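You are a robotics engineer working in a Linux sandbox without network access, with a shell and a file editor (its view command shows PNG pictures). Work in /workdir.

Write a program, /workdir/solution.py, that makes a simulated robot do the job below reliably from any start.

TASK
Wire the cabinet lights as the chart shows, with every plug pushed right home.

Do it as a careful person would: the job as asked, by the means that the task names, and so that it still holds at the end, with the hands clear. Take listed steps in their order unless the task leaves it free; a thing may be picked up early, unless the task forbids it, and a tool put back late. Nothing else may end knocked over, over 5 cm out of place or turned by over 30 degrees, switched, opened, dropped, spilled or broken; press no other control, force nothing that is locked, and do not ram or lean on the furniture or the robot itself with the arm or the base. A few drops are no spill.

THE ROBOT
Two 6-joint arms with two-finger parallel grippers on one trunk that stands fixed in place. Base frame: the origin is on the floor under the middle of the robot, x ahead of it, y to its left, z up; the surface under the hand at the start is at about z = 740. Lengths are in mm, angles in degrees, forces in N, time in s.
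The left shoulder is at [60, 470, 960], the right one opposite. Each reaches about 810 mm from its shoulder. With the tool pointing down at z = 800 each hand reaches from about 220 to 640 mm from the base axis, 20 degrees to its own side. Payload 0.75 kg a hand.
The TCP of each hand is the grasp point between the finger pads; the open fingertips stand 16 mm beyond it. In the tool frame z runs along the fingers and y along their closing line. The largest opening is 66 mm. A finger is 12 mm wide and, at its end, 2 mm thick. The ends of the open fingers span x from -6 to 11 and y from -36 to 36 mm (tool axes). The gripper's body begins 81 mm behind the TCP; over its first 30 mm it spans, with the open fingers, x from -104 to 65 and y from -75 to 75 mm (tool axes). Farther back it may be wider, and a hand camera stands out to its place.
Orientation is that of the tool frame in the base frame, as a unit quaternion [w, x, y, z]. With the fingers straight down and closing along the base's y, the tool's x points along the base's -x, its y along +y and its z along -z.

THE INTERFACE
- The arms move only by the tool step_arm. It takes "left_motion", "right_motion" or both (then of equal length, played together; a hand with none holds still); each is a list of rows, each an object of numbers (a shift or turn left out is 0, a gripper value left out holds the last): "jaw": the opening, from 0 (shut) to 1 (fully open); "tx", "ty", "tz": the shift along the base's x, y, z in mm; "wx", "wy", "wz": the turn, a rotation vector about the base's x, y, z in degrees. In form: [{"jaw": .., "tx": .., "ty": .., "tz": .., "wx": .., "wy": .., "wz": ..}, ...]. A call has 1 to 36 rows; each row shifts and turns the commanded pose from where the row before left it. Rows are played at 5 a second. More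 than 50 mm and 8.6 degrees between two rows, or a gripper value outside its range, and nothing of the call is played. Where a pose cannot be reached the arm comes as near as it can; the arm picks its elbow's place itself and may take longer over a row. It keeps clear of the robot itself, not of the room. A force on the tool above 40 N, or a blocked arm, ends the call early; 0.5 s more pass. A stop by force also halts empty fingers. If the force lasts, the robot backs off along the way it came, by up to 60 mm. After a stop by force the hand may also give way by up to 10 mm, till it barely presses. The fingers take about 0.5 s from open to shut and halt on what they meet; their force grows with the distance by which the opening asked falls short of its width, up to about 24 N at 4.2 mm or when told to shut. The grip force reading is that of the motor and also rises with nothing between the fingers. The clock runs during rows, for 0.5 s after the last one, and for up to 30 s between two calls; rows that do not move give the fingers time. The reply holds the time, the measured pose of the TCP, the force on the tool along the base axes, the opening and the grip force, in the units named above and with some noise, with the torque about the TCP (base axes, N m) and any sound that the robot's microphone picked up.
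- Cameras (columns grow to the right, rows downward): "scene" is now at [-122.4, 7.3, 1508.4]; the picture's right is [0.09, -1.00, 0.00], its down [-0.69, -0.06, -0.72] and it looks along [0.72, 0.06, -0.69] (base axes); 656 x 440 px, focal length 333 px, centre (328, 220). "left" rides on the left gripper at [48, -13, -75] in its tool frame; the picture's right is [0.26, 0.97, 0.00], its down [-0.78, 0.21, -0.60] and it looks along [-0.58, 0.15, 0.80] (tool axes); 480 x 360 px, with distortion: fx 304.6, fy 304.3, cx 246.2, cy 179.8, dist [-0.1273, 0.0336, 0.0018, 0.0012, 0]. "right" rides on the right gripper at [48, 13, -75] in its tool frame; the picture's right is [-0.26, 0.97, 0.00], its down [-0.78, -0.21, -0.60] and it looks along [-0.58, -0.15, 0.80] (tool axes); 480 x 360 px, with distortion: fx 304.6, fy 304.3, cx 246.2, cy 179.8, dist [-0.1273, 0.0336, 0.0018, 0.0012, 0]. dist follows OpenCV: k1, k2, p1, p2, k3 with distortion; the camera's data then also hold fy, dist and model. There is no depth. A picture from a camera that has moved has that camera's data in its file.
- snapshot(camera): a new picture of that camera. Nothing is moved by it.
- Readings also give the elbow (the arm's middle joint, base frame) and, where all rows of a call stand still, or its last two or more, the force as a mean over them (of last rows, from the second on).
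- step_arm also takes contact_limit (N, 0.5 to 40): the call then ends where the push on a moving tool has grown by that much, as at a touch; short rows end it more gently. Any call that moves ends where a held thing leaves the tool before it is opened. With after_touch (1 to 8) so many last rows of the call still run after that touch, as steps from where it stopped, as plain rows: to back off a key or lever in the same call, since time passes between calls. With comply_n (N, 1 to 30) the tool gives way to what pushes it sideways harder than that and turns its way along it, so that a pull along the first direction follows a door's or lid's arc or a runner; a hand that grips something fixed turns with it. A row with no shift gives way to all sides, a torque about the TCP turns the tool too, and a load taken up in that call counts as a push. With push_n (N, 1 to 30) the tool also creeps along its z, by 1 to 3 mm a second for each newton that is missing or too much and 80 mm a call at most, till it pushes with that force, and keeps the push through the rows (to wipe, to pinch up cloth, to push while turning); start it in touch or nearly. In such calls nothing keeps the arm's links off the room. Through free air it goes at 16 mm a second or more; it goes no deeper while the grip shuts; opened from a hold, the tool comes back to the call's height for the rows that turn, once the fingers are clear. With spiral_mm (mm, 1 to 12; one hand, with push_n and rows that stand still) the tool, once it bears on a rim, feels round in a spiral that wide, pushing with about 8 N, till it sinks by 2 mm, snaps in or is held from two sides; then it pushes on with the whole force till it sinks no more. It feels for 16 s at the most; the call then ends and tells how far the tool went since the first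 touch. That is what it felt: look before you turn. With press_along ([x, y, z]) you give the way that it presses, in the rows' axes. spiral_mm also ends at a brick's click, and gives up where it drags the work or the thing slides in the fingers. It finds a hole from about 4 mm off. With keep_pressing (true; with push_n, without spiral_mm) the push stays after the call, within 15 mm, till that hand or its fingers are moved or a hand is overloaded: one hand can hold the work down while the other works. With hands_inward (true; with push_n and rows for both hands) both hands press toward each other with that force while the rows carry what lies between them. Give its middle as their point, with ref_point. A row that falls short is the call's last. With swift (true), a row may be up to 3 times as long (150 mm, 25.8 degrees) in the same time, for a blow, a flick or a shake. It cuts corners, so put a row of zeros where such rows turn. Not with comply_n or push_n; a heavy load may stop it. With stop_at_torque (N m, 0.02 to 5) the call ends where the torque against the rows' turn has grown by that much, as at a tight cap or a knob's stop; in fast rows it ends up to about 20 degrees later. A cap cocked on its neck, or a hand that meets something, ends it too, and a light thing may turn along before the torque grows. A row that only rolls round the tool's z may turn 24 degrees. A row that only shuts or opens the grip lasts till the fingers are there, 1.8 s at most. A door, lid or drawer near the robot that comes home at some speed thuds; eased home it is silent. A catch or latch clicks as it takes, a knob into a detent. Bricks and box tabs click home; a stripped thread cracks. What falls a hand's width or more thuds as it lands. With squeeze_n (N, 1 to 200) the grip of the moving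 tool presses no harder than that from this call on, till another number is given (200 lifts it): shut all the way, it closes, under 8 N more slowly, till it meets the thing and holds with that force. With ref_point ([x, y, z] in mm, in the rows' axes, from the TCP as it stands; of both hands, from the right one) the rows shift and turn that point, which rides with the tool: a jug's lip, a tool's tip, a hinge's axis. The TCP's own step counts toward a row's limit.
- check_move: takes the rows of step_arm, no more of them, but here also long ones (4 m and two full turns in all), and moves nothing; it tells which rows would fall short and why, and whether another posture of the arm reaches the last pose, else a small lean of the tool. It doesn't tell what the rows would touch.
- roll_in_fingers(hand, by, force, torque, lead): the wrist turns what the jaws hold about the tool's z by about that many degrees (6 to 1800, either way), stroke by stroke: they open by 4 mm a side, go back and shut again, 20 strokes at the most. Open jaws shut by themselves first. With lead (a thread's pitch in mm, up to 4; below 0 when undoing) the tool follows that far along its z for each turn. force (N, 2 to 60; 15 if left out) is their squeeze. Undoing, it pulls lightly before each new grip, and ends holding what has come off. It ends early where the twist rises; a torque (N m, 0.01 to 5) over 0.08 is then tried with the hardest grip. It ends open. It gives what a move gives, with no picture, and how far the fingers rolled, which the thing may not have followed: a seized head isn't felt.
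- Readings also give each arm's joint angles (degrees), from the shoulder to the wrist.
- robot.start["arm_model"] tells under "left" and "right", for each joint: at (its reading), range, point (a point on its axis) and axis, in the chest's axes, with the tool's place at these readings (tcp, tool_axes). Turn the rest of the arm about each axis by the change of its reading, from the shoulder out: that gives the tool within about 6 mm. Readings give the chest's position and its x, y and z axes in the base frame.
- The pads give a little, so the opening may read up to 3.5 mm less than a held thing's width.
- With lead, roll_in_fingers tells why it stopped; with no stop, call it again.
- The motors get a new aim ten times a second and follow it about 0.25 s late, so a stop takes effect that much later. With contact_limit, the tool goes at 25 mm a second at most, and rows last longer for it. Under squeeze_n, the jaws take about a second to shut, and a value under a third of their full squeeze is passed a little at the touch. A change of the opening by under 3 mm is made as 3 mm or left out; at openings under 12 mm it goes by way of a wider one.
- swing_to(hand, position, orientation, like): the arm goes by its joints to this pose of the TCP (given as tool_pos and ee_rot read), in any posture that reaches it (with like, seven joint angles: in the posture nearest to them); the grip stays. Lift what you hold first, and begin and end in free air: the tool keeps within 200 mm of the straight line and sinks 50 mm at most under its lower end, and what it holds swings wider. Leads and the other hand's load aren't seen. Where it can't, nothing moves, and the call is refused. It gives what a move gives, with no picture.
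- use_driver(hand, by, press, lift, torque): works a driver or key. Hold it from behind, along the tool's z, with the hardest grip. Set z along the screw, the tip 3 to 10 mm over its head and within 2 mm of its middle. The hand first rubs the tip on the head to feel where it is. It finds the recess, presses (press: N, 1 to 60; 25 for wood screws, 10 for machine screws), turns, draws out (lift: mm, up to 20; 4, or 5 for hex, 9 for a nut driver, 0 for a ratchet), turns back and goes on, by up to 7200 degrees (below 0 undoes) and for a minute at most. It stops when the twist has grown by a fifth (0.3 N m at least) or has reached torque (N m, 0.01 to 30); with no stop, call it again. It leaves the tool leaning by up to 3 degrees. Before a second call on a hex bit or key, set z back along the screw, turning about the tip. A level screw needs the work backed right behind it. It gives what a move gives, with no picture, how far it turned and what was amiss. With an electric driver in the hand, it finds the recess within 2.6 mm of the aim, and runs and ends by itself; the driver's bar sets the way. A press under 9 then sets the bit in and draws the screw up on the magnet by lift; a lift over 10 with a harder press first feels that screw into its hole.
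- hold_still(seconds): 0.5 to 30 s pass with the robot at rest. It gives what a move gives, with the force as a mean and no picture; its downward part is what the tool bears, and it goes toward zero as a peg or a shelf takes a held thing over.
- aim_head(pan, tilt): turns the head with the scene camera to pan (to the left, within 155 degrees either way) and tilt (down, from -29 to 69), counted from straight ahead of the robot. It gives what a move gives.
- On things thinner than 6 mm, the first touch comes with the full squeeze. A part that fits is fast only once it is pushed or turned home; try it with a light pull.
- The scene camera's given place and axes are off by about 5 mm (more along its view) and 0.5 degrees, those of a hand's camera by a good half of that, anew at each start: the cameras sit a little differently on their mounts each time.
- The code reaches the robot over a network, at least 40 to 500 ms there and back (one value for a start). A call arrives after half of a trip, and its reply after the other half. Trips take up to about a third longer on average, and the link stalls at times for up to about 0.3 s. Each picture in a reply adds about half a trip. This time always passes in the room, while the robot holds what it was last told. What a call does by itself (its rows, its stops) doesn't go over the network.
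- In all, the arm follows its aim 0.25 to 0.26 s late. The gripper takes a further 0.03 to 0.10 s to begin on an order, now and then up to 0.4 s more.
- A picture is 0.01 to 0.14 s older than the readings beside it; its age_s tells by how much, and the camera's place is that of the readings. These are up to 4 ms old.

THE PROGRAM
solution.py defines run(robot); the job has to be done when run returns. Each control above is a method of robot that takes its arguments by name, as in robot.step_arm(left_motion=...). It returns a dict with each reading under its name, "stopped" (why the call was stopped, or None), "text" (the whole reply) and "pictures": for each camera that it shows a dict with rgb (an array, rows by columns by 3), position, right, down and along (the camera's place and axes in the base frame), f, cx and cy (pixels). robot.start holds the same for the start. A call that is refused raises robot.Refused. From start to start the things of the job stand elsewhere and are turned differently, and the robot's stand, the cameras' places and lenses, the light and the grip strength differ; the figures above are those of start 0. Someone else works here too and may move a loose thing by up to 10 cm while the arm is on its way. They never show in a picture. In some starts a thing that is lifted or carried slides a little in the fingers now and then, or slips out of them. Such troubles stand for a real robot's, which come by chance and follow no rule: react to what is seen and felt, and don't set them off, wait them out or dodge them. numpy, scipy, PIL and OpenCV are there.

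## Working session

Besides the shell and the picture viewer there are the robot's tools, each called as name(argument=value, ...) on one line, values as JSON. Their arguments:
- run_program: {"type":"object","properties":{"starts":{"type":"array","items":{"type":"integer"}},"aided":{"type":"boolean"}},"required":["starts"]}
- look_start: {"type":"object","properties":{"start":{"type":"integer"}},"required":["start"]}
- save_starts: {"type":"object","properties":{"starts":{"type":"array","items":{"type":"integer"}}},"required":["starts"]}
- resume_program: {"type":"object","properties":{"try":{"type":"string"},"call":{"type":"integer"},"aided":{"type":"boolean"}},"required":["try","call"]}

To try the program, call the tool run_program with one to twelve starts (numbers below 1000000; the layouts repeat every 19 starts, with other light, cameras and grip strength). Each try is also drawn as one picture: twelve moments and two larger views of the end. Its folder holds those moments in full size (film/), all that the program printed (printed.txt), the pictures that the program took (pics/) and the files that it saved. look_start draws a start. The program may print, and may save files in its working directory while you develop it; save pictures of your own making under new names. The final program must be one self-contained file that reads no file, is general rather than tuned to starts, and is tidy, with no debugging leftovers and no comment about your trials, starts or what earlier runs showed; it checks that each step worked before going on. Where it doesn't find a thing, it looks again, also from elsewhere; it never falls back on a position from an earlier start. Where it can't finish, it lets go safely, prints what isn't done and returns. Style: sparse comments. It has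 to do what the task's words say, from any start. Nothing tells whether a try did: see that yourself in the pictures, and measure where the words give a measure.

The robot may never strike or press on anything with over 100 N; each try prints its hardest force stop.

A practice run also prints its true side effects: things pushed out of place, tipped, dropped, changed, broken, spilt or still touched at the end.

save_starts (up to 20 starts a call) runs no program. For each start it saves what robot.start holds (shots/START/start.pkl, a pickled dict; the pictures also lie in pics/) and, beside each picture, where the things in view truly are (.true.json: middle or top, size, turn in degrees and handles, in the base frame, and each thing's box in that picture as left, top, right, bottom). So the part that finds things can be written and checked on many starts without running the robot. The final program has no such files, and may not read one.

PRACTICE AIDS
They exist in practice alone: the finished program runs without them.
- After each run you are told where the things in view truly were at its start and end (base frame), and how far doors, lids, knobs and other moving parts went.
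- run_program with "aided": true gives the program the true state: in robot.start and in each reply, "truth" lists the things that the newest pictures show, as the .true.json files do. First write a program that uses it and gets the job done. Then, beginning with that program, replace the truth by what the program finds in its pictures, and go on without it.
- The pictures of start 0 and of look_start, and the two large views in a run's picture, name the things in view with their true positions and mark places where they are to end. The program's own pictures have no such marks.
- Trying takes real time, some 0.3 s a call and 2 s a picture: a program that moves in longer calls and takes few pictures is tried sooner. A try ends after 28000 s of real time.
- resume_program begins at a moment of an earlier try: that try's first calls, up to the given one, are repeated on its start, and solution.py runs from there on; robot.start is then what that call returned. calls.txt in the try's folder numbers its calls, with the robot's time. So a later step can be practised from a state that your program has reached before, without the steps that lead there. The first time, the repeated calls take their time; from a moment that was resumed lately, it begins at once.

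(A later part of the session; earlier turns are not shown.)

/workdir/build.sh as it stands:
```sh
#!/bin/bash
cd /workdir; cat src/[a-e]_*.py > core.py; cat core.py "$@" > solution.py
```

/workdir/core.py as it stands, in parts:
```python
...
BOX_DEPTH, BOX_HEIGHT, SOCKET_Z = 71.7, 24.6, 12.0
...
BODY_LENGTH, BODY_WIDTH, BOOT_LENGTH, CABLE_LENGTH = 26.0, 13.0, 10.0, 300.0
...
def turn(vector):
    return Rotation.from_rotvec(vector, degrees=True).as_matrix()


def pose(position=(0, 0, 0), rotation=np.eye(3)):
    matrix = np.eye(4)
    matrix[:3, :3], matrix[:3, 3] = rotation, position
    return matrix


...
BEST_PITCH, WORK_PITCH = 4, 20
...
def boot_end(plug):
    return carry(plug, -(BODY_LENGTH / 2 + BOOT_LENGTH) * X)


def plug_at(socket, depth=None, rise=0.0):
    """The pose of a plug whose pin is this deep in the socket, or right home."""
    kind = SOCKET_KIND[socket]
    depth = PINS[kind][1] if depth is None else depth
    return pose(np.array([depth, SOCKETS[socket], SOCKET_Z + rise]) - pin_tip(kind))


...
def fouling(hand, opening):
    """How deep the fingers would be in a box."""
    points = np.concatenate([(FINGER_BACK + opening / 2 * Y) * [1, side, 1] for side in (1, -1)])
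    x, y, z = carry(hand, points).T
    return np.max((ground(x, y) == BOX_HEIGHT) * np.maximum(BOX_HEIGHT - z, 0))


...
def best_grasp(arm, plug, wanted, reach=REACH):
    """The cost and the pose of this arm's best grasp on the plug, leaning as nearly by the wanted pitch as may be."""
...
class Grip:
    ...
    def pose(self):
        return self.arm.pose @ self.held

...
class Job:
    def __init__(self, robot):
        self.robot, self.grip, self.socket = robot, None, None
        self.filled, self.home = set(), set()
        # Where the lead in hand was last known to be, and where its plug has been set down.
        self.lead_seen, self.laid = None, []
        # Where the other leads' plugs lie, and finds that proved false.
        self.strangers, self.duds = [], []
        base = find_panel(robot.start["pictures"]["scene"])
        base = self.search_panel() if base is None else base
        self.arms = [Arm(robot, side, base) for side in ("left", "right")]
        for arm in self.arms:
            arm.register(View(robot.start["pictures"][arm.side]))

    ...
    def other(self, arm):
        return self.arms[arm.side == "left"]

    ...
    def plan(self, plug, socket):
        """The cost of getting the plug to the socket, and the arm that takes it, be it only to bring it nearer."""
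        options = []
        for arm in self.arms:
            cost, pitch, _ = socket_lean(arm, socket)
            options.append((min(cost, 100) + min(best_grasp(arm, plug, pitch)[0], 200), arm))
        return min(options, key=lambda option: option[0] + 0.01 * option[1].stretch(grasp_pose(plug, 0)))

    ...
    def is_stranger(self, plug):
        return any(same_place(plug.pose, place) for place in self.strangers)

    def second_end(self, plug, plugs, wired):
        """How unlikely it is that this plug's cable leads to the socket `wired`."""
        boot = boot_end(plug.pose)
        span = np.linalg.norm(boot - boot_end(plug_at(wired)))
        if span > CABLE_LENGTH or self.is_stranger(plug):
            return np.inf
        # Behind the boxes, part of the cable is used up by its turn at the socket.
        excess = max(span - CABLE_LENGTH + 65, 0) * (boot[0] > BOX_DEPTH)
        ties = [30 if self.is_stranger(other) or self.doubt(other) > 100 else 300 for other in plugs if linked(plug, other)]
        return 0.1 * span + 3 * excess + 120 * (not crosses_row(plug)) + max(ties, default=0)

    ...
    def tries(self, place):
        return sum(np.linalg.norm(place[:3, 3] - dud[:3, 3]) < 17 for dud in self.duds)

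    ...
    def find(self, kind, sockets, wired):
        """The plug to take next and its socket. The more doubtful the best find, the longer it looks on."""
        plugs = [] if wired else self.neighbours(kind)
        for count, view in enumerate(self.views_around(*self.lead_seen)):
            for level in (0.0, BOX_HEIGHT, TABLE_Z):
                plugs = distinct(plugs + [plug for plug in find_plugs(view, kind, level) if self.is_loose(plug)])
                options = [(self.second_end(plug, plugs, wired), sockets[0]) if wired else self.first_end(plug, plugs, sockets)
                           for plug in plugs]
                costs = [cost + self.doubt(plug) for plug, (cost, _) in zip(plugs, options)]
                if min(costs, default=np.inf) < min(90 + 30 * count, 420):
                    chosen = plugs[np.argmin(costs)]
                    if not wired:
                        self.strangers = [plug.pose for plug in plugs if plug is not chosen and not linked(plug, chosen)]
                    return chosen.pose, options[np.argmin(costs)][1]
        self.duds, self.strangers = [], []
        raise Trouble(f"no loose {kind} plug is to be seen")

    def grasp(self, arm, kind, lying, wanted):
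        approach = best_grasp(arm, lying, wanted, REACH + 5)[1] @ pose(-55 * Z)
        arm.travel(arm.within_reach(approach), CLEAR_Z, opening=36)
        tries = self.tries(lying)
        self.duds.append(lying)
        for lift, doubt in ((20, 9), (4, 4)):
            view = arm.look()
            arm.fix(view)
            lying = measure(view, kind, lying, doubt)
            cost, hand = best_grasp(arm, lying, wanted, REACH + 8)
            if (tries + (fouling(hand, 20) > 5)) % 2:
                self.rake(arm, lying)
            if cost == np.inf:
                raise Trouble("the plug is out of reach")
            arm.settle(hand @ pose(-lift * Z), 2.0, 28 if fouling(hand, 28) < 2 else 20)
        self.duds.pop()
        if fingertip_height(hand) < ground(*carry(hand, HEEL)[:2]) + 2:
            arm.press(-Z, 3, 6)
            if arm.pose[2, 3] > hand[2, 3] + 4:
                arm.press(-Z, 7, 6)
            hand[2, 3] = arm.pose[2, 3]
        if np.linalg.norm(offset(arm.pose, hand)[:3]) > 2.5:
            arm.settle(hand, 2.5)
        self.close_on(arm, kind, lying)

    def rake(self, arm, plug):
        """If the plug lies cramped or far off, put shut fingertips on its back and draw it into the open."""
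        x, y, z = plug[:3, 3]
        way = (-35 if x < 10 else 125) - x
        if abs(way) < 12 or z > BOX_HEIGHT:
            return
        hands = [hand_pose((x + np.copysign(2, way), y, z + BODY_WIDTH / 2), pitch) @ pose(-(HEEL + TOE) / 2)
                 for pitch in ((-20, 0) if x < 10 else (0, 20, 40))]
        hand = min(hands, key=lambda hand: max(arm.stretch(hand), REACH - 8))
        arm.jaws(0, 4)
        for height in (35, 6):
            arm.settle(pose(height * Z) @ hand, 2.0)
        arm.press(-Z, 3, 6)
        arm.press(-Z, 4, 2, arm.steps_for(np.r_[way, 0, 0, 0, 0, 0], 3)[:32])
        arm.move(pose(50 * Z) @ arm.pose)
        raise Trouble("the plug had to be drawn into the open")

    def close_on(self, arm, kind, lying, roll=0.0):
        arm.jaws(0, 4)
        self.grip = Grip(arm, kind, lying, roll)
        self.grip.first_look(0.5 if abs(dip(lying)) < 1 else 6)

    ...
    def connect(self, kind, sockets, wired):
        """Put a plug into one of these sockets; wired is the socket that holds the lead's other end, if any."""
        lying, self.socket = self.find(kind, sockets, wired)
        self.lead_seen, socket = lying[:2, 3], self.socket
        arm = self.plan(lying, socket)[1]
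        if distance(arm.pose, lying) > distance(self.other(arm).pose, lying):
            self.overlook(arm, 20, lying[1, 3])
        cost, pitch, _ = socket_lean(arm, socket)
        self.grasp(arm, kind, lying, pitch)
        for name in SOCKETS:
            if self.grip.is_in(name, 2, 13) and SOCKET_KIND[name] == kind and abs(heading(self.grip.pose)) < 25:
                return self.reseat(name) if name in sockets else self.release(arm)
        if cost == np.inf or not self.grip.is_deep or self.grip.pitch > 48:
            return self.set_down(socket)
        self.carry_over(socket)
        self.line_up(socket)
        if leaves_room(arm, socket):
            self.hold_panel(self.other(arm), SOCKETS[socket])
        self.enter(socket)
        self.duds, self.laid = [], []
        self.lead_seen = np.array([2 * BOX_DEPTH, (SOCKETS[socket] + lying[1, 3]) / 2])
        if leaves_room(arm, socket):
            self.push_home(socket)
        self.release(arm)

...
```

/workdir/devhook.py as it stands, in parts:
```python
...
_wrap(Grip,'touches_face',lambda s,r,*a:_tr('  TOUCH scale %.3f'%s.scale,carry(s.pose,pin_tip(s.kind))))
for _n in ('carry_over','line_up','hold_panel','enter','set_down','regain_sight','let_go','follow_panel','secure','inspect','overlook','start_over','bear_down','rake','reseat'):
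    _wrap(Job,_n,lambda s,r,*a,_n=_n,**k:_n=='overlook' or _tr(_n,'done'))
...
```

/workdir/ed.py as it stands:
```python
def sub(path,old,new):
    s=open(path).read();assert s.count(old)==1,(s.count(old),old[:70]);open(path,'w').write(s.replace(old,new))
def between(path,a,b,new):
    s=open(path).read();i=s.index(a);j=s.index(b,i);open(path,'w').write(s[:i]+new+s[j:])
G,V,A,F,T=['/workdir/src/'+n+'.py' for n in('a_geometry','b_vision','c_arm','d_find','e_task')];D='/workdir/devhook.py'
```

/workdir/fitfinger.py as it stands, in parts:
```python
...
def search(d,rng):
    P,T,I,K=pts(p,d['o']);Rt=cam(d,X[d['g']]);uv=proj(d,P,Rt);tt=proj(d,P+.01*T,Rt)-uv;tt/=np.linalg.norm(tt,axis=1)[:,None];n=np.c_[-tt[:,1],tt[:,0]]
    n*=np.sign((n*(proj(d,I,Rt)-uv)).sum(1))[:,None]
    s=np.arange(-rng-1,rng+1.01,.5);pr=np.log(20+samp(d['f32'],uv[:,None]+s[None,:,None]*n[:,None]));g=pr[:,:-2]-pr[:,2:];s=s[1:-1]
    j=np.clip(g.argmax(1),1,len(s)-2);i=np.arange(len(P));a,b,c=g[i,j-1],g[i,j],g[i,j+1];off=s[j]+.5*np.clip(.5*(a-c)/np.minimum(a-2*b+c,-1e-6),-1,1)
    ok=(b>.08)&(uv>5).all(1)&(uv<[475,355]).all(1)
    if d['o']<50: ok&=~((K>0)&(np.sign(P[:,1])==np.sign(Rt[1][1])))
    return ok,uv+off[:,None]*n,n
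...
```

View /workdir/v/a.png

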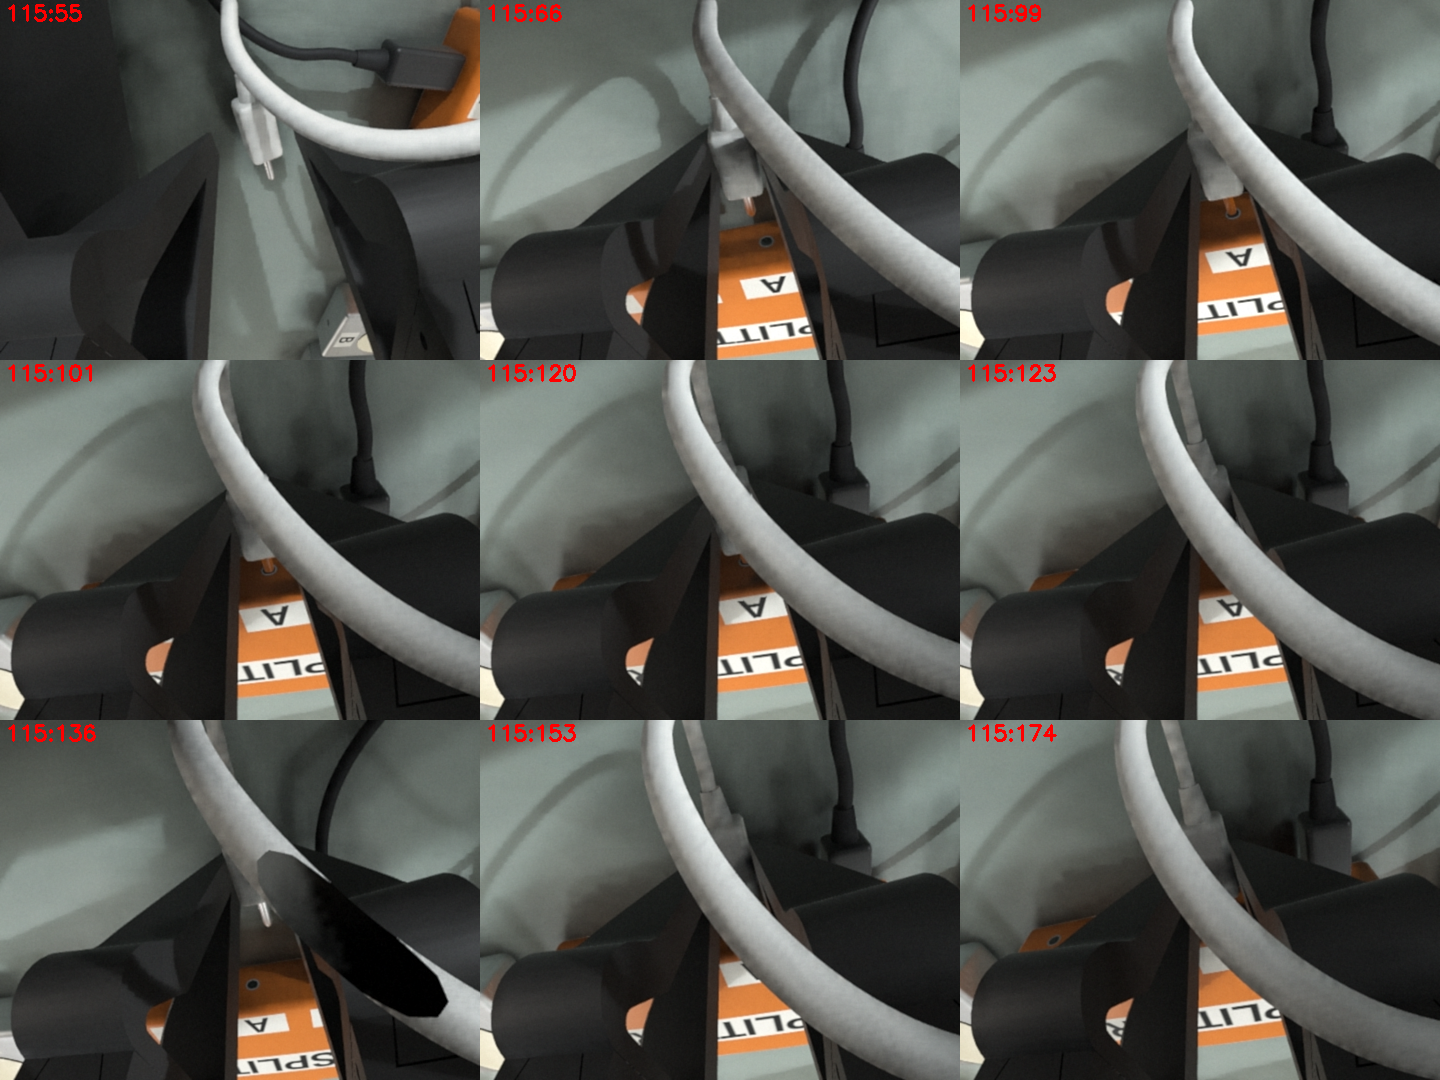

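```bash
cd /workdir; cat > t10.py <<'E'
import os,re,numpy as np
from core import *
np.set_printoptions(precision=0,suppress=True,linewidth=200)
rows=[]
for r in sorted(os.listdir('runs')):
    if r[:3] not in('019','022','023'): continue
    L=open(f'runs/{r}/trace.txt').read().split('\n');cur=None
    for l in L:
        m=re.search(r"FIND \('(\w+)', \['([\w ]+)'\], '([\w ]+)'\) \[([^\]]*)\] h(\S+) d(\S+)",l)
        if m: cur=(m[1],m[2],m[3],np.array(m[4].split(),float),float(m[5]),float(m[6]),l.split(']')[0])
        elif 'FIND' in l: cur=None
        elif cur and 'carry_over done' in l:
            k,s,w,p,h,d,c=cur;P=pose(p,turn(h*Z)@turn(d*Y));b=boot_end(P)
            rows.append((np.linalg.norm(b-boot_end(plug_at(w))),r,c,w,p,h));cur=None
rows.sort(key=lambda r:-r[0])
for r in rows[:12]: print(round(r[0]),*r[1:])
print(len(rows),np.percentile([r[0] for r in rows],[5,50,90]))
print(sorted(round(r[4][0]) for r in rows))
print(sorted(round(abs(r[5])) for r in rows))
E
python t10.py
```

```text
229 019_start97 [603 1138 lamp A [184. -61.   6.] -37.0
226 023_start138 [313 542 lamp A [176. -68.   6.] -41.0
224 019_start109 [640 1007 lamp A [172. -72.   6.] -19.0
224 022_start131 [348 536 lamp A [171. -72.   4.] -16.0
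222 022_start116 [479 712 splitter B [ 183. -200.    6.] -38.0
219 022_start128 [353 494 lamp A [168. -69.   6.] -22.0
219 019_start113 [452 636 lamp A [166. -70.   6.] -17.0
218 022_start132 [743 1024 splitter C [ 134. -294.    6.] -69.0
218 019_start108 [631 949 splitter C [ 147. -282.    6.] -28.0
218 019_start99 [628 907 splitter C [ 151. -277.    6.] -28.0
217 023_start135 [459 577 splitter B [ 170. -214.    6.] -20.0
217 022_start130 [686 997 splitter C [ 144. -282.    6.] -24.0
177 [139. 194. 212.]
[-64, -62, -55, -52, 81, 84, 85, 90, 90, 91, 92, 95, 95, 95, 95, 95, 98, 98, 99, 100, 100, 100, 101, 101, 102, 102, 104, 106, 106, 106, 106, 107, 110, 111, 112, 113, 113, 113, 113, 113, 114, 115, 117, 117, 117, 118, 119, 119, 119, 120, 121, 121, 122, 122, 124, 126, 127, 127, 128, 130, 130, 130, 130, 131, 131, 131, 131, 132, 133, 133, 134, 134, 134, 134, 134, 134, 135, 135, 135, 135, 135, 135, 136, 136, 137, 137, 137, 138, 138, 138, 138, 139, 139, 139, 140, 140, 140, 140, 140, 140, 140, 140, 141, 141, 141, 142, 142, 142, 142, 142, 143, 143, 143, 143, 144, 144, 144, 144, 144, 145, 145, 145, 146, 147, 147, 150, 151, 153, 154, 155, 156, 156, 157, 158, 158, 158, 159, 160, 161, 161, 162, 164, 164, 165, 166, 166, 166, 166, 166, 167, 167, 167, 168, 168, 168, 168, 169, 170, 170, 171, 171, 171, 172, 172, 172, 173, 174, 174, 174, 174, 175, 176, 176, 178, 179, 183, 184]
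[2, 2, 3, 3, 3, 4, 4, 5, 6, 6, 6, 7, 7, 7, 7, 7, 8, 8, 9, 9, 9, 9, 9, 10, 10, 10, 10, 10, 10, 10, 10, 10, 11, 11, 11, 11, 11, 12, 12, 12, 12, 12, 12, 13, 13, 13, 13, 13, 13, 13, 13, 13, 14, 14, 14, 14, 14, 15, 15, 15, 16, 16, 16, 17, 18, 18, 18, 19, 19, 19, 19, 20, 20, 22, 22, 23, 24, 24, 24, 27, 27, 28, 28, 28, 28, 28, 28, 28, 29, 31, 31, 32, 32, 33, 33, 34, 34, 35, 35, 35, 35, 36, 37, 37, 37, 37, 37, 37, 38, 38, 38, 38, 38, 38, 39, 39, 39, 39, 39, 40, 40, 40, 40, 40, 40, 40, 40, 41, 41, 41, 41, 41, 41, 41, 41, 41, 41, 41, 41, 41, 42, 42, 42, 42, 42, 42, 42, 43, 43, 43, 43, 43, 44, 44, 44, 46, 47, 47, 48, 48, 49, 49, 51, 52, 52, 53, 53, 57, 57, 58, 69, 69, 69, 71, 72, 88, 166]
```

```bash
cd /workdir; cat > e1.py <<'E'
from ed import *
between(T,'    def rake(self','    def close_on(','')
sub(T,'''        tries = self.tries(lying)
        self.duds.append(lying)
''','''        self.duds.append(lying)
''')
sub(T,'''            if (tries + (fouling(hand, 20) > 5)) % 2:
                self.rake(arm, lying)
''','')
sub(T,'''        self.duds.pop()
        if fingertip''','''        if fingertip''')
sub(T,'''        self.close_on(arm, kind, lying)

''','''        self.close_on(arm, kind, lying)
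        self.duds.pop()

''')
sub(T,'''        arm = self.plan(lying, socket)[1]
''','''        arm = self.plan(lying, socket)[1]
        if self.tries(lying) % 2 and best_grasp(self.other(arm), lying, BEST_PITCH)[0] < 30:
            arm = self.other(arm)
''')
between(T,'        boot = boot_end(plug.pose)\n        span','        ties = [','''        boot = boot_end(plug.pose)
        span = np.linalg.norm(boot - boot_end(plug_at(wired)))
        if span > CABLE_LENGTH or self.is_stranger(plug):
            return np.inf
        # Behind the boxes, part of the cable is used up by its turn at the socket.
        excess = max(span - CABLE_LENGTH + 65, 0) * (boot[0] > BOX_DEPTH) + 2 * max(boot[0] - 168, 0)
''')
sub(T,'0.1 * span + 3 * excess','0.1 * span + 8 * excess')
sub(T,"        self.duds, self.strangers = [], []\n        raise","        self.duds = []\n        raise")
sub(D,"'bear_down','rake','reseat')","'bear_down','reseat')")
E
python e1.py; ./build.sh devhook.py; cp -r src src_v8; cat smoke.py | head -20; python -m pyflakes core.py 2>&1 | head
```

```text
# loose replay of an old log: only there to shake out Python errors and to tabulate the planner
import sys,time,numpy as np
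from dev import readlog
import core
from core import *
class Loose:
    class Refused(Exception): pass
    def __init__(s,run): s.L=readlog(run);s.start=s.L[0][2];s.i=0;s.last=s.start
    def step_arm(s,**k):
        rows=k.get('left_motion') or k['right_motion'];assert 1<=len(rows)<=36
        for r in rows: assert np.linalg.norm([r.get(a,0) for a in('tx','ty','tz')])<=50 and np.linalg.norm([r.get(a,0) for a in('wx','wy','wz')])<=8.6,r
        if s.L[s.i+1][0]=='step_arm': s.i+=1;s.last=s.L[s.i][2]
        return s.last
    def snapshot(s,camera):
        while True:
            s.i+=1
            if s.i>=len(s.L)-2: raise SystemExit('log used up')
            if s.L[s.i][0]=='snapshot' and camera in s.L[s.i][2]['pictures']: return s.L[s.i][2]
    def aim_head(s,**k): return s.last
if sys.argv[1]=='plan':
python3.13: No module named pyflakes
```

run_program(starts=[152,153,154,155,156,158,161,163,165,166,169,170], aided=true)

```text
start 152: the program ran to its end; ended at 863 s after 657 calls; force stops 0; side effects: none; picture: runs/026_start152/film.png
truly, at the start (base frame, mm): black lead middle [463.0, 350.0, 761.0]; black plug middle [562.0, 390.0, 764.0], turned -90.0 degrees; black plug middle [562.0, 310.0, 764.0], turned -90.0 degrees; black lead middle [463.0, 205.0, 761.0]; black plug middle [562.0, 245.0, 764.0], turned -90.0 degrees; black plug middle [562.0, 165.0, 764.0], turned -90.0 degrees; white lead middle [463.0, 60.0, 761.0]; white lead middle [463.0, -85.0, 761.0]; white plug middle [554.0, -125.0, 764.0], turned -90.0 degrees; white lead middle [463.0, -230.0, 761.0]; white plug middle [554.0, -190.0, 764.0], turned -90.0 degrees; white plug middle [554.0, -270.0, 764.0], turned -90.0 degrees; light panel middle [403.0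, 60.0, 762.0], turned -90.0 degrees; rubber mallet middle [590.0, -523.0, 889.0], turned 90.0 degrees; wiring chart middle [717.0, 114.0, 873.0], turned -91.0 degrees; third rail dowel middle [755.0, -630.0, 911.0], slid to 0.0 (shut 0.0, open 14.0)
truly, at the end (base frame, mm): black lead middle [306.0, 271.0, 789.0]; black plug middle [338.0, 321.0, 771.0], turned 90.0 degrees; black plug middle [339.0, 243.0, 771.0], turned -90.0 degrees; black lead middle [244.0, 133.0, 763.0]; black plug middle [339.0, 209.0, 771.0], turned -90.0 degrees; black plug middle [339.0, 47.0, 771.0], turned -90.0 degrees; white lead middle [294.0, 89.0, 794.0]; white plug middle [331.0, 131.0, 771.0], turned -90.0 degrees; white plug middle [331.0, 13.0, 771.0], turned -90.0 degrees; white lead middle [324.0, -106.0, 776.0]; white plug middle [331.0, -21.0, 771.0], turned 90.0 degrees; white plug middle [330.0, -139.0, 771.0], turned -90.0 degrees; white lead middle [247.0, -150.0, 763.0]; white plug middle [330.0, -55.0, 771.0], turned -90.0 degrees; white plug middle [331.0, -239.0, 771.0], turned -90.0 degrees; rubber mallet middle [590.0, -523.0, 889.0], turned 90.0 degrees
truly, parts that move: third rail dowel slides from 0 (shut) to 14 (open) mm: 0 at the start, 0 to 0 on the way, 0 at the end; second rail dowel slides from 0 (shut) to 14 (open) mm: 0 at the start, 0 to 0 on the way, 0 at the end
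All plugs are home.

start 153: the program ran to its end; ended at 913 s after 612 calls; force stops 0; side effects: none; picture: runs/026_start153/film.png
truly, at the start (base frame, mm): black lead middle [413.0, 300.0, 761.0]; black plug middle [512.0, 340.0, 764.0], turned -90.0 degrees; black plug middle [512.0, 260.0, 764.0], turned -90.0 degrees; black lead middle [413.0, 155.0, 761.0]; black plug middle [512.0, 195.0, 764.0], turned -90.0 degrees; black plug middle [512.0, 115.0, 764.0], turned -90.0 degrees; white lead middle [413.0, 10.0, 761.0]; white plug middle [504.0, 50.0, 764.0], turned -90.0 degrees; white plug middle [504.0, -30.0, 764.0], turned -90.0 degrees; white lead middle [413.0, -135.0, 761.0]; white plug middle [504.0, -95.0, 764.0], turned -90.0 degrees; white plug middle [504.0, -175.0, 764.0], turned -90.0 degrees; white lead middle [413.0, -280.0, 761.0]; white plug middle [504.0, -240.0, 764.0], turned -90.0 degrees; white plug middle [504.0, -320.0, 764.0], turned -90.0 degrees; light panel middle [353.0, 10.0, 762.0], turned -90.0 degrees
truly, at the end (base frame, mm): black lead middle [256.0, 220.0, 789.0]; black plug middle [288.0, 270.0, 771.0], turned 90.0 degrees; black plug middle [289.0, 192.0, 771.0], turned -90.0 degrees; black lead middle [196.0, 85.0, 763.0]; black plug middle [289.0, 158.0, 771.0], turned -90.0 degrees; black plug middle [289.0, -4.0, 771.0], turned -90.0 degrees; white lead middle [278.0, 3.0, 780.0]; white plug middle [281.0, 80.0, 771.0], turned 90.0 degrees; white plug middle [281.0, -38.0, 771.0], turned -90.0 degrees; white lead middle [192.0, -133.0, 763.0]; white plug middle [281.0, -72.0, 771.0], turned -90.0 degrees; white plug middle [281.0, -190.0, 771.0], turned -90.0 degrees; white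 lead middle [197.0, -199.0, 765.0]; white plug middle [281.0, -106.0, 771.0], turned -89.0 degrees; white plug middle [281.0, -290.0, 771.0], turned -91.0 degrees; rubber mallet middle [540.0, -573.0, 889.0], turned 90.0 degrees
the plug is not where it was
All plugs are home.

start 154: the program ran to its end; ended at 1903 s after 749 calls; force stops 6, the hardest at 46 N; side effects: none; picture: runs/026_start154/film.png
truly, at the start (base frame, mm): black lead middle [413.0, 350.0, 761.0]; black plug middle [512.0, 390.0, 764.0], turned -90.0 degrees; black plug middle [512.0, 310.0, 764.0], turned -90.0 degrees; black lead middle [413.0, 205.0, 761.0]; black plug middle [512.0, 245.0, 764.0], turned -90.0 degrees; black plug middle [512.0, 165.0, 764.0], turned -90.0 degrees; white lead middle [413.0, 60.0, 761.0]; white plug middle [504.0, 100.0, 764.0], turned -90.0 degrees; white plug middle [504.0, 20.0, 764.0], turned -90.0 degrees; white lead middle [413.0, -85.0, 761.0]; white plug middle [504.0, -45.0, 764.0], turned -90.0 degrees; white plug middle [504.0, -125.0, 764.0], turned -90.0 degrees; white lead middle [413.0, -230.0, 761.0]; white plug middle [504.0, -190.0, 764.0], turned -90.0 degrees; white plug middle [504.0, -270.0, 764.0], turned -90.0 degrees; light panel middle [353.0, 60.0, 762.0], turned -90.0 degrees
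truly, at the end (base frame, mm): black lead middle [270.0, 278.0, 788.0]; black plug middle [301.0, 327.0, 771.0], turned 89.0 degrees; black plug middle [299.0, 249.0, 771.0], turned -91.0 degrees; black lead middle [202.0, 140.0, 763.0]; black plug middle [299.0, 215.0, 771.0], turned -91.0 degrees; black plug middle [294.0, 53.0, 771.0], turned -91.0 degrees; white lead middle [314.0, 71.0, 779.0]; white plug middle [289.0, 137.0, 771.0], turned -91.0 degrees; white lead middle [415.0, -99.0, 761.0]; white plug middle [502.0, -43.0, 764.0], turned -79.0 degrees; white plug middle [509.0, -124.0, 764.0], turned -82.0 degrees; white lead middle [415.0, -226.0, 761.0]; white plug middle [507.0, -188.0, 764.0], turned -91.0 degrees; white plug middle [505.0, -268.0, 764.0], turned -92.0 degrees; rubber mallet middle [540.0, -523.0, 889.0], turned 90.0 degrees; orange t-shirt middle [388.0, 598.0, 784.0], its own corners (two of the hem, then the upper outer ends) [[380.0, 692.0, 743.0], [406.0, 588.0, 742.0], [259.0, 679.0, 752.0], [447.0, 667.0, 741.0]], the middle of its top edge [356.0, 488.0, 745.0], 12% lying open
the left hand was stopped on its way
the left hand was stopped on its way
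the plug is not where it was
the left hand was stopped on its way
the plug is not where it was
the plug is not where it was
the left hand was stopped on its way
the plug is not where it was
the plug is not where it was
no loose white plug is to be seen
the plug is not where it was
the left hand was stopped on its way
the plug is not where it was
the left hand was stopped on its way
the plug is not where it was
Not plugged home: splitter A, splitter B, lamp B, splitter C, lamp C

start 155: the program ran to its end; ended at 1186 s after 712 calls; force stops 1, the hardest at 46 N; side effects: none; picture: runs/026_start155/film.png
truly, at the start (base frame, mm): black lead middle [413.0, 250.0, 761.0]; black plug middle [512.0, 290.0, 764.0], turned -90.0 degrees; black plug middle [512.0, 210.0, 764.0], turned -90.0 degrees; black lead middle [413.0, 105.0, 761.0]; black plug middle [512.0, 145.0, 764.0], turned -90.0 degrees; black plug middle [512.0, 65.0, 764.0], turned -90.0 degrees; white lead middle [413.0, -40.0, 761.0]; white plug middle [504.0, 0.0, 764.0], turned -90.0 degrees; white plug middle [504.0, -80.0, 764.0], turned -90.0 degrees; white lead middle [413.0, -185.0, 761.0]; white plug middle [504.0, -145.0, 764.0], turned -90.0 degrees; white plug middle [504.0, -225.0, 764.0], turned -90.0 degrees; white lead middle [413.0, -330.0, 761.0]; white plug middle [504.0, -290.0, 764.0], turned -90.0 degrees; white plug middle [504.0, -370.0, 764.0], turned -90.0 degrees; light panel middle [353.0, -40.0, 762.0], turned -90.0 degrees
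truly, at the end (base frame, mm): black lead middle [256.0, 171.0, 789.0]; black plug middle [288.0, 220.0, 771.0], turned 90.0 degrees; black plug middle [288.0, 142.0, 771.0], turned -90.0 degrees; black lead middle [242.0, 17.0, 784.0]; black plug middle [288.0, 108.0, 771.0], turned 90.0 degrees; black plug middle [288.0, -54.0, 771.0], turned -90.0 degrees; white lead middle [227.0, -10.0, 782.0]; white plug middle [279.0, -88.0, 771.0], turned -90.0 degrees; white plug middle [280.0, 30.0, 771.0], turned 89.0 degrees; white lead middle [221.0, -146.0, 767.0]; white plug middle [280.0, -121.0, 771.0], turned -91.0 degrees; white plug middle [279.0, -240.0, 771.0], turned -90.0 degrees; white lead middle [260.0, -239.0, 774.0]; white plug middle [280.0, -156.0, 771.0], turned -90.0 degrees; white plug middle [278.0, -340.0, 771.0], turned 90.0 degrees; orange t-shirt middle [388.0, 498.0, 784.0], its own corners (two of the hem, then the upper outer ends) [[380.0, 592.0, 743.0], [406.0, 488.0, 742.0], [259.0, 579.0, 752.0], [447.0, 567.0, 741.0]], the middle of its top edge [356.0, 388.0, 745.0], 12% lying open
the plug lies askew in the fingers
the plug lies askew in the fingers
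All plugs are home.

start 156: the program ran to its end; ended at 909 s after 635 calls; force stops 0; side effects: none; picture: runs/026_start156/film.png
truly, at the start (base frame, mm): black lead middle [463.0, 400.0, 761.0]; black plug middle [562.0, 440.0, 764.0], turned -90.0 degrees; black plug middle [562.0, 360.0, 764.0], turned -90.0 degrees; black lead middle [463.0, 255.0, 761.0]; black plug middle [562.0, 295.0, 764.0], turned -90.0 degrees; black plug middle [562.0, 215.0, 764.0], turned -90.0 degrees; white lead middle [463.0, 110.0, 761.0]; white plug middle [554.0, 150.0, 764.0], turned -90.0 degrees; white plug middle [554.0, 70.0, 764.0], turned -90.0 degrees; white lead middle [463.0, -35.0, 761.0]; white plug middle [554.0, 5.0, 764.0], turned -90.0 degrees; white plug middle [554.0, -75.0, 764.0], turned -90.0 degrees; white lead middle [463.0, -180.0, 761.0]; white plug middle [554.0, -140.0, 764.0], turned -90.0 degrees; white plug middle [554.0, -220.0, 764.0], turned -90.0 degrees; light panel middle [403.0, 110.0, 762.0], turned -90.0 degrees
truly, at the end (base frame, mm): black lead middle [306.0, 322.0, 789.0]; black plug middle [340.0, 372.0, 771.0], turned 90.0 degrees; black plug middle [339.0, 294.0, 771.0], turned -90.0 degrees; black lead middle [244.0, 183.0, 763.0]; black plug middle [338.0, 260.0, 771.0], turned -90.0 degrees; black plug middle [339.0, 98.0, 771.0], turned -90.0 degrees; white lead middle [326.0, 128.0, 793.0]; white plug middle [331.0, 182.0, 771.0], turned -90.0 degrees; white plug middle [331.0, 64.0, 771.0], turned 90.0 degrees; white lead middle [320.0, -58.0, 775.0]; white plug middle [330.0, 30.0, 771.0], turned 91.0 degrees; white plug middle [330.0, -88.0, 771.0], turned -91.0 degrees; white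 lead middle [254.0, -112.0, 763.0]; white plug middle [331.0, -4.0, 771.0], turned -90.0 degrees; white plug middle [330.0, -188.0, 771.0], turned -90.0 degrees; rubber mallet middle [590.0, -473.0, 889.0], turned 90.0 degrees
All plugs are home.

start 158: the program ran to its end; ended at 1035 s after 664 calls; force stops 1, the hardest at 40 N; side effects: none; picture: runs/026_start158/film.png
truly, at the start (base frame, mm): black lead middle [502.0, 263.0, 761.0]; black plug middle [601.0, 304.0, 764.0], turned -90.0 degrees; black plug middle [601.0, 224.0, 764.0], turned -90.0 degrees; black lead middle [503.0, 118.0, 761.0]; black plug middle [601.0, 159.0, 764.0], turned -90.0 degrees; black plug middle [602.0, 79.0, 764.0], turned -90.0 degrees; white lead middle [503.0, -27.0, 761.0]; white plug middle [594.0, 14.0, 764.0], turned -90.0 degrees; white lead middle [504.0, -172.0, 761.0]; white lead middle [505.0, -317.0, 761.0]; light panel middle [443.0, -27.0, 762.0], turned -90.0 degrees; rubber mallet middle [640.0, -623.0, 889.0], turned 90.0 degrees
truly, at the end (base frame, mm): black lead middle [342.0, 181.0, 789.0]; black plug middle [378.0, 232.0, 771.0], turned 90.0 degrees; black plug middle [379.0, 154.0, 771.0], turned -89.0 degrees; black lead middle [366.0, 34.0, 779.0]; black plug middle [379.0, 120.0, 771.0], turned 90.0 degrees; black plug middle [380.0, -42.0, 771.0], turned -90.0 degrees; white lead middle [343.0, -35.0, 783.0]; white plug middle [372.0, 42.0, 771.0], turned -89.0 degrees; white plug middle [370.0, -76.0, 772.0], turned -89.0 degrees; white lead middle [372.0, -152.0, 782.0]; white plug middle [373.0, -110.0, 771.0], turned -90.0 degrees; white plug middle [374.0, -228.0, 771.0], turned 90.0 degrees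; white lead middle [290.0, -239.0, 764.0]; white plug middle [374.0, -144.0, 771.0], turned -89.0 degrees; white plug middle [374.0, -328.0, 771.0], turned -90.0 degrees; orange t-shirt middle [488.0, 498.0, 784.0], its own corners (two of the hem, then the upper outer ends) [[480.0, 592.0, 743.0], [506.0, 488.0, 742.0], [359.0, 579.0, 752.0], [547.0, 567.0, 741.0]], the middle of its top edge [456.0, 388.0, 745.0], 12% lying open
All plugs are home.

start 161: the program ran to its end; ended at 1085 s after 632 calls; force stops 0; side effects: none; picture: runs/026_start161/film.png
truly, at the start (base frame, mm): black lead middle [513.0, 300.0, 761.0]; black plug middle [612.0, 340.0, 764.0], turned -90.0 degrees; black plug middle [612.0, 260.0, 764.0], turned -90.0 degrees; black lead middle [513.0, 155.0, 761.0]; black plug middle [612.0, 195.0, 764.0], turned -90.0 degrees; black plug middle [612.0, 115.0, 764.0], turned -90.0 degrees; white lead middle [513.0, 10.0, 761.0]; white plug middle [604.0, 50.0, 764.0], turned -90.0 degrees; white plug middle [604.0, -30.0, 764.0], turned -90.0 degrees; white lead middle [513.0, -135.0, 761.0]; white plug middle [604.0, -95.0, 764.0], turned -90.0 degrees; white plug middle [604.0, -175.0, 764.0], turned -90.0 degrees; white lead middle [513.0, -280.0, 761.0]; white plug middle [604.0, -240.0, 764.0], turned -90.0 degrees; white plug middle [604.0, -320.0, 764.0], turned -90.0 degrees; light panel middle [453.0, 10.0, 762.0], turned -90.0 degrees
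truly, at the end (base frame, mm): black lead middle [345.0, 215.0, 778.0]; black plug middle [388.0, 271.0, 771.0], turned -90.0 degrees; black plug middle [386.0, 193.0, 771.0], turned -90.0 degrees; black lead middle [374.0, 71.0, 779.0]; black plug middle [389.0, 159.0, 771.0], turned 90.0 degrees; black plug middle [389.0, -3.0, 771.0], turned -90.0 degrees; white lead middle [375.0, 42.0, 782.0]; white plug middle [381.0, 81.0, 771.0], turned -90.0 degrees; white plug middle [381.0, -37.0, 771.0], turned 90.0 degrees; white lead middle [344.0, -148.0, 771.0]; white plug middle [381.0, -71.0, 771.0], turned -79.0 degrees; white plug middle [378.0, -190.0, 772.0], turned -89.0 degrees; white lead middle [298.0, -201.0, 765.0]; white plug middle [381.0, -105.0, 771.0], turned -90.0 degrees; white plug middle [380.0, -289.0, 771.0], turned -90.0 degrees; orange t-shirt middle [488.0, 548.0, 784.0], its own corners (two of the hem, then the upper outer ends) [[480.0, 642.0, 743.0], [506.0, 538.0, 742.0], [359.0, 629.0, 752.0], [547.0, 617.0, 741.0]], the middle of its top edge [456.0, 438.0, 745.0], 12% lying open
All plugs are home.

start 163: the program ran to its end; ended at 1010 s after 726 calls; force stops 0; side effects: none; picture: runs/026_start163/film.png
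truly, at the start (base frame, mm): black lead middle [463.0, 300.0, 761.0]; black plug middle [562.0, 340.0, 764.0], turned -90.0 degrees; black plug middle [562.0, 260.0, 764.0], turned -90.0 degrees; black lead middle [463.0, 155.0, 761.0]; black plug middle [562.0, 195.0, 764.0], turned -90.0 degrees; black plug middle [562.0, 115.0, 764.0], turned -90.0 degrees; white lead middle [463.0, 10.0, 761.0]; white plug middle [554.0, 50.0, 764.0], turned -90.0 degrees; white plug middle [554.0, -30.0, 764.0], turned -90.0 degrees; white lead middle [463.0, -135.0, 761.0]; white plug middle [554.0, -95.0, 764.0], turned -90.0 degrees; white plug middle [554.0, -175.0, 764.0], turned -90.0 degrees; white lead middle [463.0, -280.0, 761.0]; white plug middle [554.0, -240.0, 764.0], turned -90.0 degrees; white plug middle [554.0, -320.0, 764.0], turned -90.0 degrees; light panel middle [403.0, 10.0, 762.0], turned -90.0 degrees
truly, at the end (base frame, mm): black lead middle [305.0, 222.0, 789.0]; black plug middle [340.0, 271.0, 771.0], turned 90.0 degrees; black plug middle [339.0, 193.0, 771.0], turned -90.0 degrees; black lead middle [252.0, 98.0, 763.0]; black plug middle [339.0, 159.0, 771.0], turned -90.0 degrees; black plug middle [339.0, -3.0, 771.0], turned -90.0 degrees; white lead middle [242.0, 14.0, 765.0]; white plug middle [331.0, -37.0, 771.0], turned 90.0 degrees; white plug middle [331.0, 81.0, 771.0], turned -97.0 degrees; white lead middle [242.0, -138.0, 764.0]; white plug middle [330.0, -71.0, 771.0], turned -90.0 degrees; white plug middle [331.0, -189.0, 771.0], turned -90.0 degrees; white lead middle [247.0, -199.0, 765.0]; white plug middle [331.0, -105.0, 771.0], turned -90.0 degrees; white plug middle [330.0, -289.0, 771.0], turned -91.0 degrees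; orange t-shirt middle [438.0, 548.0, 784.0], its own corners (two of the hem, then the upper outer ends) [[430.0, 642.0, 743.0], [456.0, 538.0, 742.0], [309.0, 629.0, 752.0], [497.0, 617.0, 741.0]], the middle of its top edge [406.0, 438.0, 745.0], 12% lying open
the plug is not where it was
the plug lies askew in the fingers
the plug lies askew in the fingers
All plugs are home.

start 165: the program ran to its end; ended at 1204 s after 704 calls; force stops 0; side effects: none; picture: runs/026_start165/film.png
truly, at the start (base frame, mm): black lead middle [513.0, 350.0, 761.0]; black plug middle [612.0, 390.0, 764.0], turned -90.0 degrees; black plug middle [612.0, 310.0, 764.0], turned -90.0 degrees; black lead middle [513.0, 205.0, 761.0]; black plug middle [612.0, 245.0, 764.0], turned -90.0 degrees; black plug middle [612.0, 165.0, 764.0], turned -90.0 degrees; white lead middle [513.0, 60.0, 761.0]; white plug middle [604.0, 100.0, 764.0], turned -90.0 degrees; white plug middle [604.0, 20.0, 764.0], turned -90.0 degrees; white lead middle [513.0, -85.0, 761.0]; white plug middle [604.0, -45.0, 764.0], turned -90.0 degrees; white plug middle [604.0, -125.0, 764.0], turned -90.0 degrees; white lead middle [513.0, -230.0, 761.0]; white plug middle [604.0, -190.0, 764.0], turned -90.0 degrees; white plug middle [604.0, -270.0, 764.0], turned -90.0 degrees; light panel middle [453.0, 60.0, 762.0], turned -90.0 degrees
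truly, at the end (base frame, mm): black lead middle [354.0, 271.0, 790.0]; black plug middle [389.0, 321.0, 771.0], turned 90.0 degrees; black plug middle [388.0, 243.0, 771.0], turned -90.0 degrees; black lead middle [304.0, 150.0, 763.0]; black plug middle [389.0, 209.0, 771.0], turned -90.0 degrees; black plug middle [389.0, 47.0, 771.0], turned -90.0 degrees; white lead middle [310.0, 50.0, 765.0]; white plug middle [381.0, 132.0, 771.0], turned -91.0 degrees; white plug middle [380.0, 13.0, 771.0], turned -90.0 degrees; white lead middle [345.0, -64.0, 770.0]; white plug middle [379.0, -139.0, 771.0], turned -90.0 degrees; white plug middle [381.0, -21.0, 771.0], turned -90.0 degrees; white lead middle [316.0, -164.0, 767.0]; white plug middle [380.0, -55.0, 771.0], turned -90.0 degrees; white plug middle [380.0, -239.0, 771.0], turned -90.0 degrees; orange t-shirt middle [487.0, 598.0, 784.0], its own corners (two of the hem, then the upper outer ends) [[479.0, 692.0, 743.0], [506.0, 588.0, 742.0], [359.0, 679.0, 752.0], [547.0, 667.0, 741.0]], the middle of its top edge [455.0, 488.0, 745.0], 12% lying open
the plug lies askew in the fingers
All plugs are home.

start 166: the program ran to its end; ended at 1045 s after 674 calls; force stops 0; side effects: none; picture: runs/026_start166/film.png
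truly, at the start (base frame, mm): black lead middle [510.0, 420.0, 761.0]; black plug middle [609.0, 460.0, 764.0], turned -90.0 degrees; black plug middle [609.0, 380.0, 764.0], turned -90.0 degrees; black lead middle [509.0, 275.0, 761.0]; black plug middle [608.0, 315.0, 764.0], turned -90.0 degrees; black plug middle [608.0, 235.0, 764.0], turned -90.0 degrees; white lead middle [508.0, 130.0, 761.0]; white plug middle [600.0, 170.0, 764.0], turned -90.0 degrees; white plug middle [599.0, 90.0, 764.0], turned -90.0 degrees; white lead middle [508.0, -15.0, 761.0]; white plug middle [599.0, 25.0, 764.0], turned -90.0 degrees; white plug middle [598.0, -55.0, 764.0], turned -90.0 degrees; white lead middle [507.0, -160.0, 761.0]; white plug middle [598.0, -120.0, 764.0], turned -90.0 degrees; white plug middle [598.0, -200.0, 764.0], turned -90.0 degrees; light panel middle [448.0, 131.0, 762.0], turned -90.0 degrees
truly, at the end (base frame, mm): black lead middle [355.0, 343.0, 790.0]; black plug middle [387.0, 393.0, 771.0], turned 89.0 degrees; black plug middle [386.0, 315.0, 771.0], turned -90.0 degrees; black lead middle [290.0, 205.0, 763.0]; black plug middle [386.0, 281.0, 771.0], turned -90.0 degrees; black plug middle [384.0, 119.0, 771.0], turned -91.0 degrees; white lead middle [341.0, 123.0, 767.0]; white plug middle [377.0, 203.0, 771.0], turned -91.0 degrees; white plug middle [377.0, 85.0, 771.0], turned -122.0 degrees; white lead middle [344.0, -26.0, 784.0]; white plug middle [376.0, 51.0, 771.0], turned -89.0 degrees; white plug middle [372.0, -67.0, 771.0], turned -90.0 degrees; white lead middle [343.0, -75.0, 769.0]; white plug middle [376.0, 17.0, 771.0], turned -91.0 degrees; white plug middle [375.0, -167.0, 771.0], turned 11.0 degrees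; rubber mallet middle [640.0, -473.0, 889.0], turned 90.0 degrees
All plugs are home.

start 169: the program ran to its end; ended at 846 s after 480 calls; force stops 1, the hardest at 45 N; side effects: none; picture: runs/026_start169/film.png
truly, at the start (base frame, mm): black lead middle [513.0, 450.0, 761.0]; black plug middle [612.0, 490.0, 764.0], turned -90.0 degrees; black plug middle [612.0, 410.0, 764.0], turned -90.0 degrees; black lead middle [513.0, 305.0, 761.0]; black plug middle [612.0, 345.0, 764.0], turned -90.0 degrees; black plug middle [612.0, 265.0, 764.0], turned -90.0 degrees; white lead middle [513.0, 160.0, 761.0]; white plug middle [604.0, 120.0, 764.0], turned -90.0 degrees; white lead middle [513.0, 15.0, 761.0]; white plug middle [604.0, -25.0, 764.0], turned -90.0 degrees; white lead middle [513.0, -130.0, 761.0]; white plug middle [604.0, -90.0, 764.0], turned -90.0 degrees; white plug middle [604.0, -170.0, 764.0], turned -90.0 degrees; light panel middle [453.0, 160.0, 762.0], turned -90.0 degrees; orange t-shirt middle [487.0, 698.0, 784.0], its own corners (two of the hem, then the upper outer ends) [[479.0, 792.0, 743.0], [506.0, 688.0, 742.0], [358.0, 779.0, 752.0], [547.0, 767.0, 741.0]], the middle of its top edge [455.0, 588.0, 745.0], 12% lying open; rubber mallet middle [640.0, -423.0, 889.0], turned 90.0 degrees
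truly, at the end (base frame, mm): black lead middle [436.0, 469.0, 778.0]; black plug middle [491.0, 489.0, 767.0], turned -125.0 degrees; black plug middle [556.0, 457.0, 766.0], turned -88.0 degrees; black lead middle [465.0, 292.0, 799.0]; black plug middle [535.0, 279.0, 772.0], turned -35.0 degrees; white lead middle [513.0, 160.0, 761.0]; white lead middle [513.0, 15.0, 761.0]; white plug middle [604.0, -25.0, 764.0], turned -90.0 degrees; white lead middle [513.0, -130.0, 761.0]; white plug middle [604.0, -90.0, 764.0], turned -90.0 degrees; white plug middle [604.0, -170.0, 764.0], turned -90.0 degrees; rubber mallet middle [640.0, -423.0, 889.0], turned 90.0 degrees; orange t-shirt middle [487.0, 698.0, 784.0], its own corners (two of the hem, then the upper outer ends) [[479.0, 792.0, 743.0], [506.0, 688.0, 742.0], [358.0, 779.0, 752.0], [547.0, 767.0, 741.0]], the middle of its top edge [455.0, 588.0, 744.0], 12% lying open; light panel middle [453.0, 160.0, 762.0], turned -90.0 degrees
the plug lies askew in the fingers
the plug lies askew in the fingers
the plug lies askew in the fingers
the plug lies askew in the fingers
the plug lies askew in the fingers
the plug lies askew in the fingers
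the plug lies askew in the fingers
the plug lies askew in the fingers
the plug lies askew in the fingers
the plug lies askew in the fingers
the plug lies askew in the fingers
the plug lies askew in the fingers
the plug lies askew in the fingers
the plug lies askew in the fingers
the left hand was stopped on its way
Not plugged home: driver OUT, switch IN, switch OUT, splitter IN, lamp A, splitter A, splitter B, lamp B, splitter C, lamp C

start 170: the program ran to its end; ended at 1198 s after 734 calls; force stops 1, the hardest at 40 N; side effects: none; picture: runs/026_start170/film.png
truly, at the start (base frame, mm): black lead middle [513.0, 450.0, 761.0]; black plug middle [612.0, 490.0, 764.0], turned -90.0 degrees; black plug middle [612.0, 410.0, 764.0], turned -90.0 degrees; black lead middle [513.0, 305.0, 761.0]; black plug middle [612.0, 345.0, 764.0], turned -90.0 degrees; black plug middle [612.0, 265.0, 764.0], turned -90.0 degrees; white lead middle [513.0, 160.0, 761.0]; white plug middle [604.0, 200.0, 764.0], turned -90.0 degrees; white plug middle [604.0, 120.0, 764.0], turned -90.0 degrees; white lead middle [513.0, 15.0, 761.0]; white plug middle [604.0, -25.0, 764.0], turned -90.0 degrees; white lead middle [513.0, -130.0, 761.0]; white plug middle [604.0, -170.0, 764.0], turned -90.0 degrees; light panel middle [453.0, 160.0, 762.0], turned -90.0 degrees; rubber mallet middle [640.0, -423.0, 889.0], turned 90.0 degrees; orange t-shirt middle [487.0, 698.0, 784.0], its own corners (two of the hem, then the upper outer ends) [[479.0, 792.0, 743.0], [506.0, 688.0, 742.0], [358.0, 779.0, 752.0], [547.0, 767.0, 741.0]], the middle of its top edge [455.0, 588.0, 745.0], 12% lying open
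truly, at the end (base frame, mm): black lead middle [361.0, 374.0, 789.0]; black plug middle [391.0, 423.0, 771.0], turned 90.0 degrees; black plug middle [390.0, 345.0, 771.0], turned -90.0 degrees; black lead middle [296.0, 233.0, 763.0]; black plug middle [390.0, 311.0, 771.0], turned -90.0 degrees; black plug middle [389.0, 149.0, 771.0], turned -90.0 degrees; white lead middle [380.0, 155.0, 779.0]; white plug middle [381.0, 233.0, 771.0], turned 90.0 degrees; white plug middle [382.0, 115.0, 771.0], turned -91.0 degrees; white lead middle [324.0, 30.0, 765.0]; white plug middle [381.0, 81.0, 772.0], turned -91.0 degrees; white plug middle [381.0, -37.0, 771.0], turned -93.0 degrees; white lead middle [299.0, -55.0, 767.0]; white plug middle [381.0, 47.0, 771.0], turned -90.0 degrees; white plug middle [380.0, -137.0, 771.0], turned -90.0 degrees; light panel middle [456.0, 163.0, 762.0], turned -90.0 degrees
All plugs are home.
```

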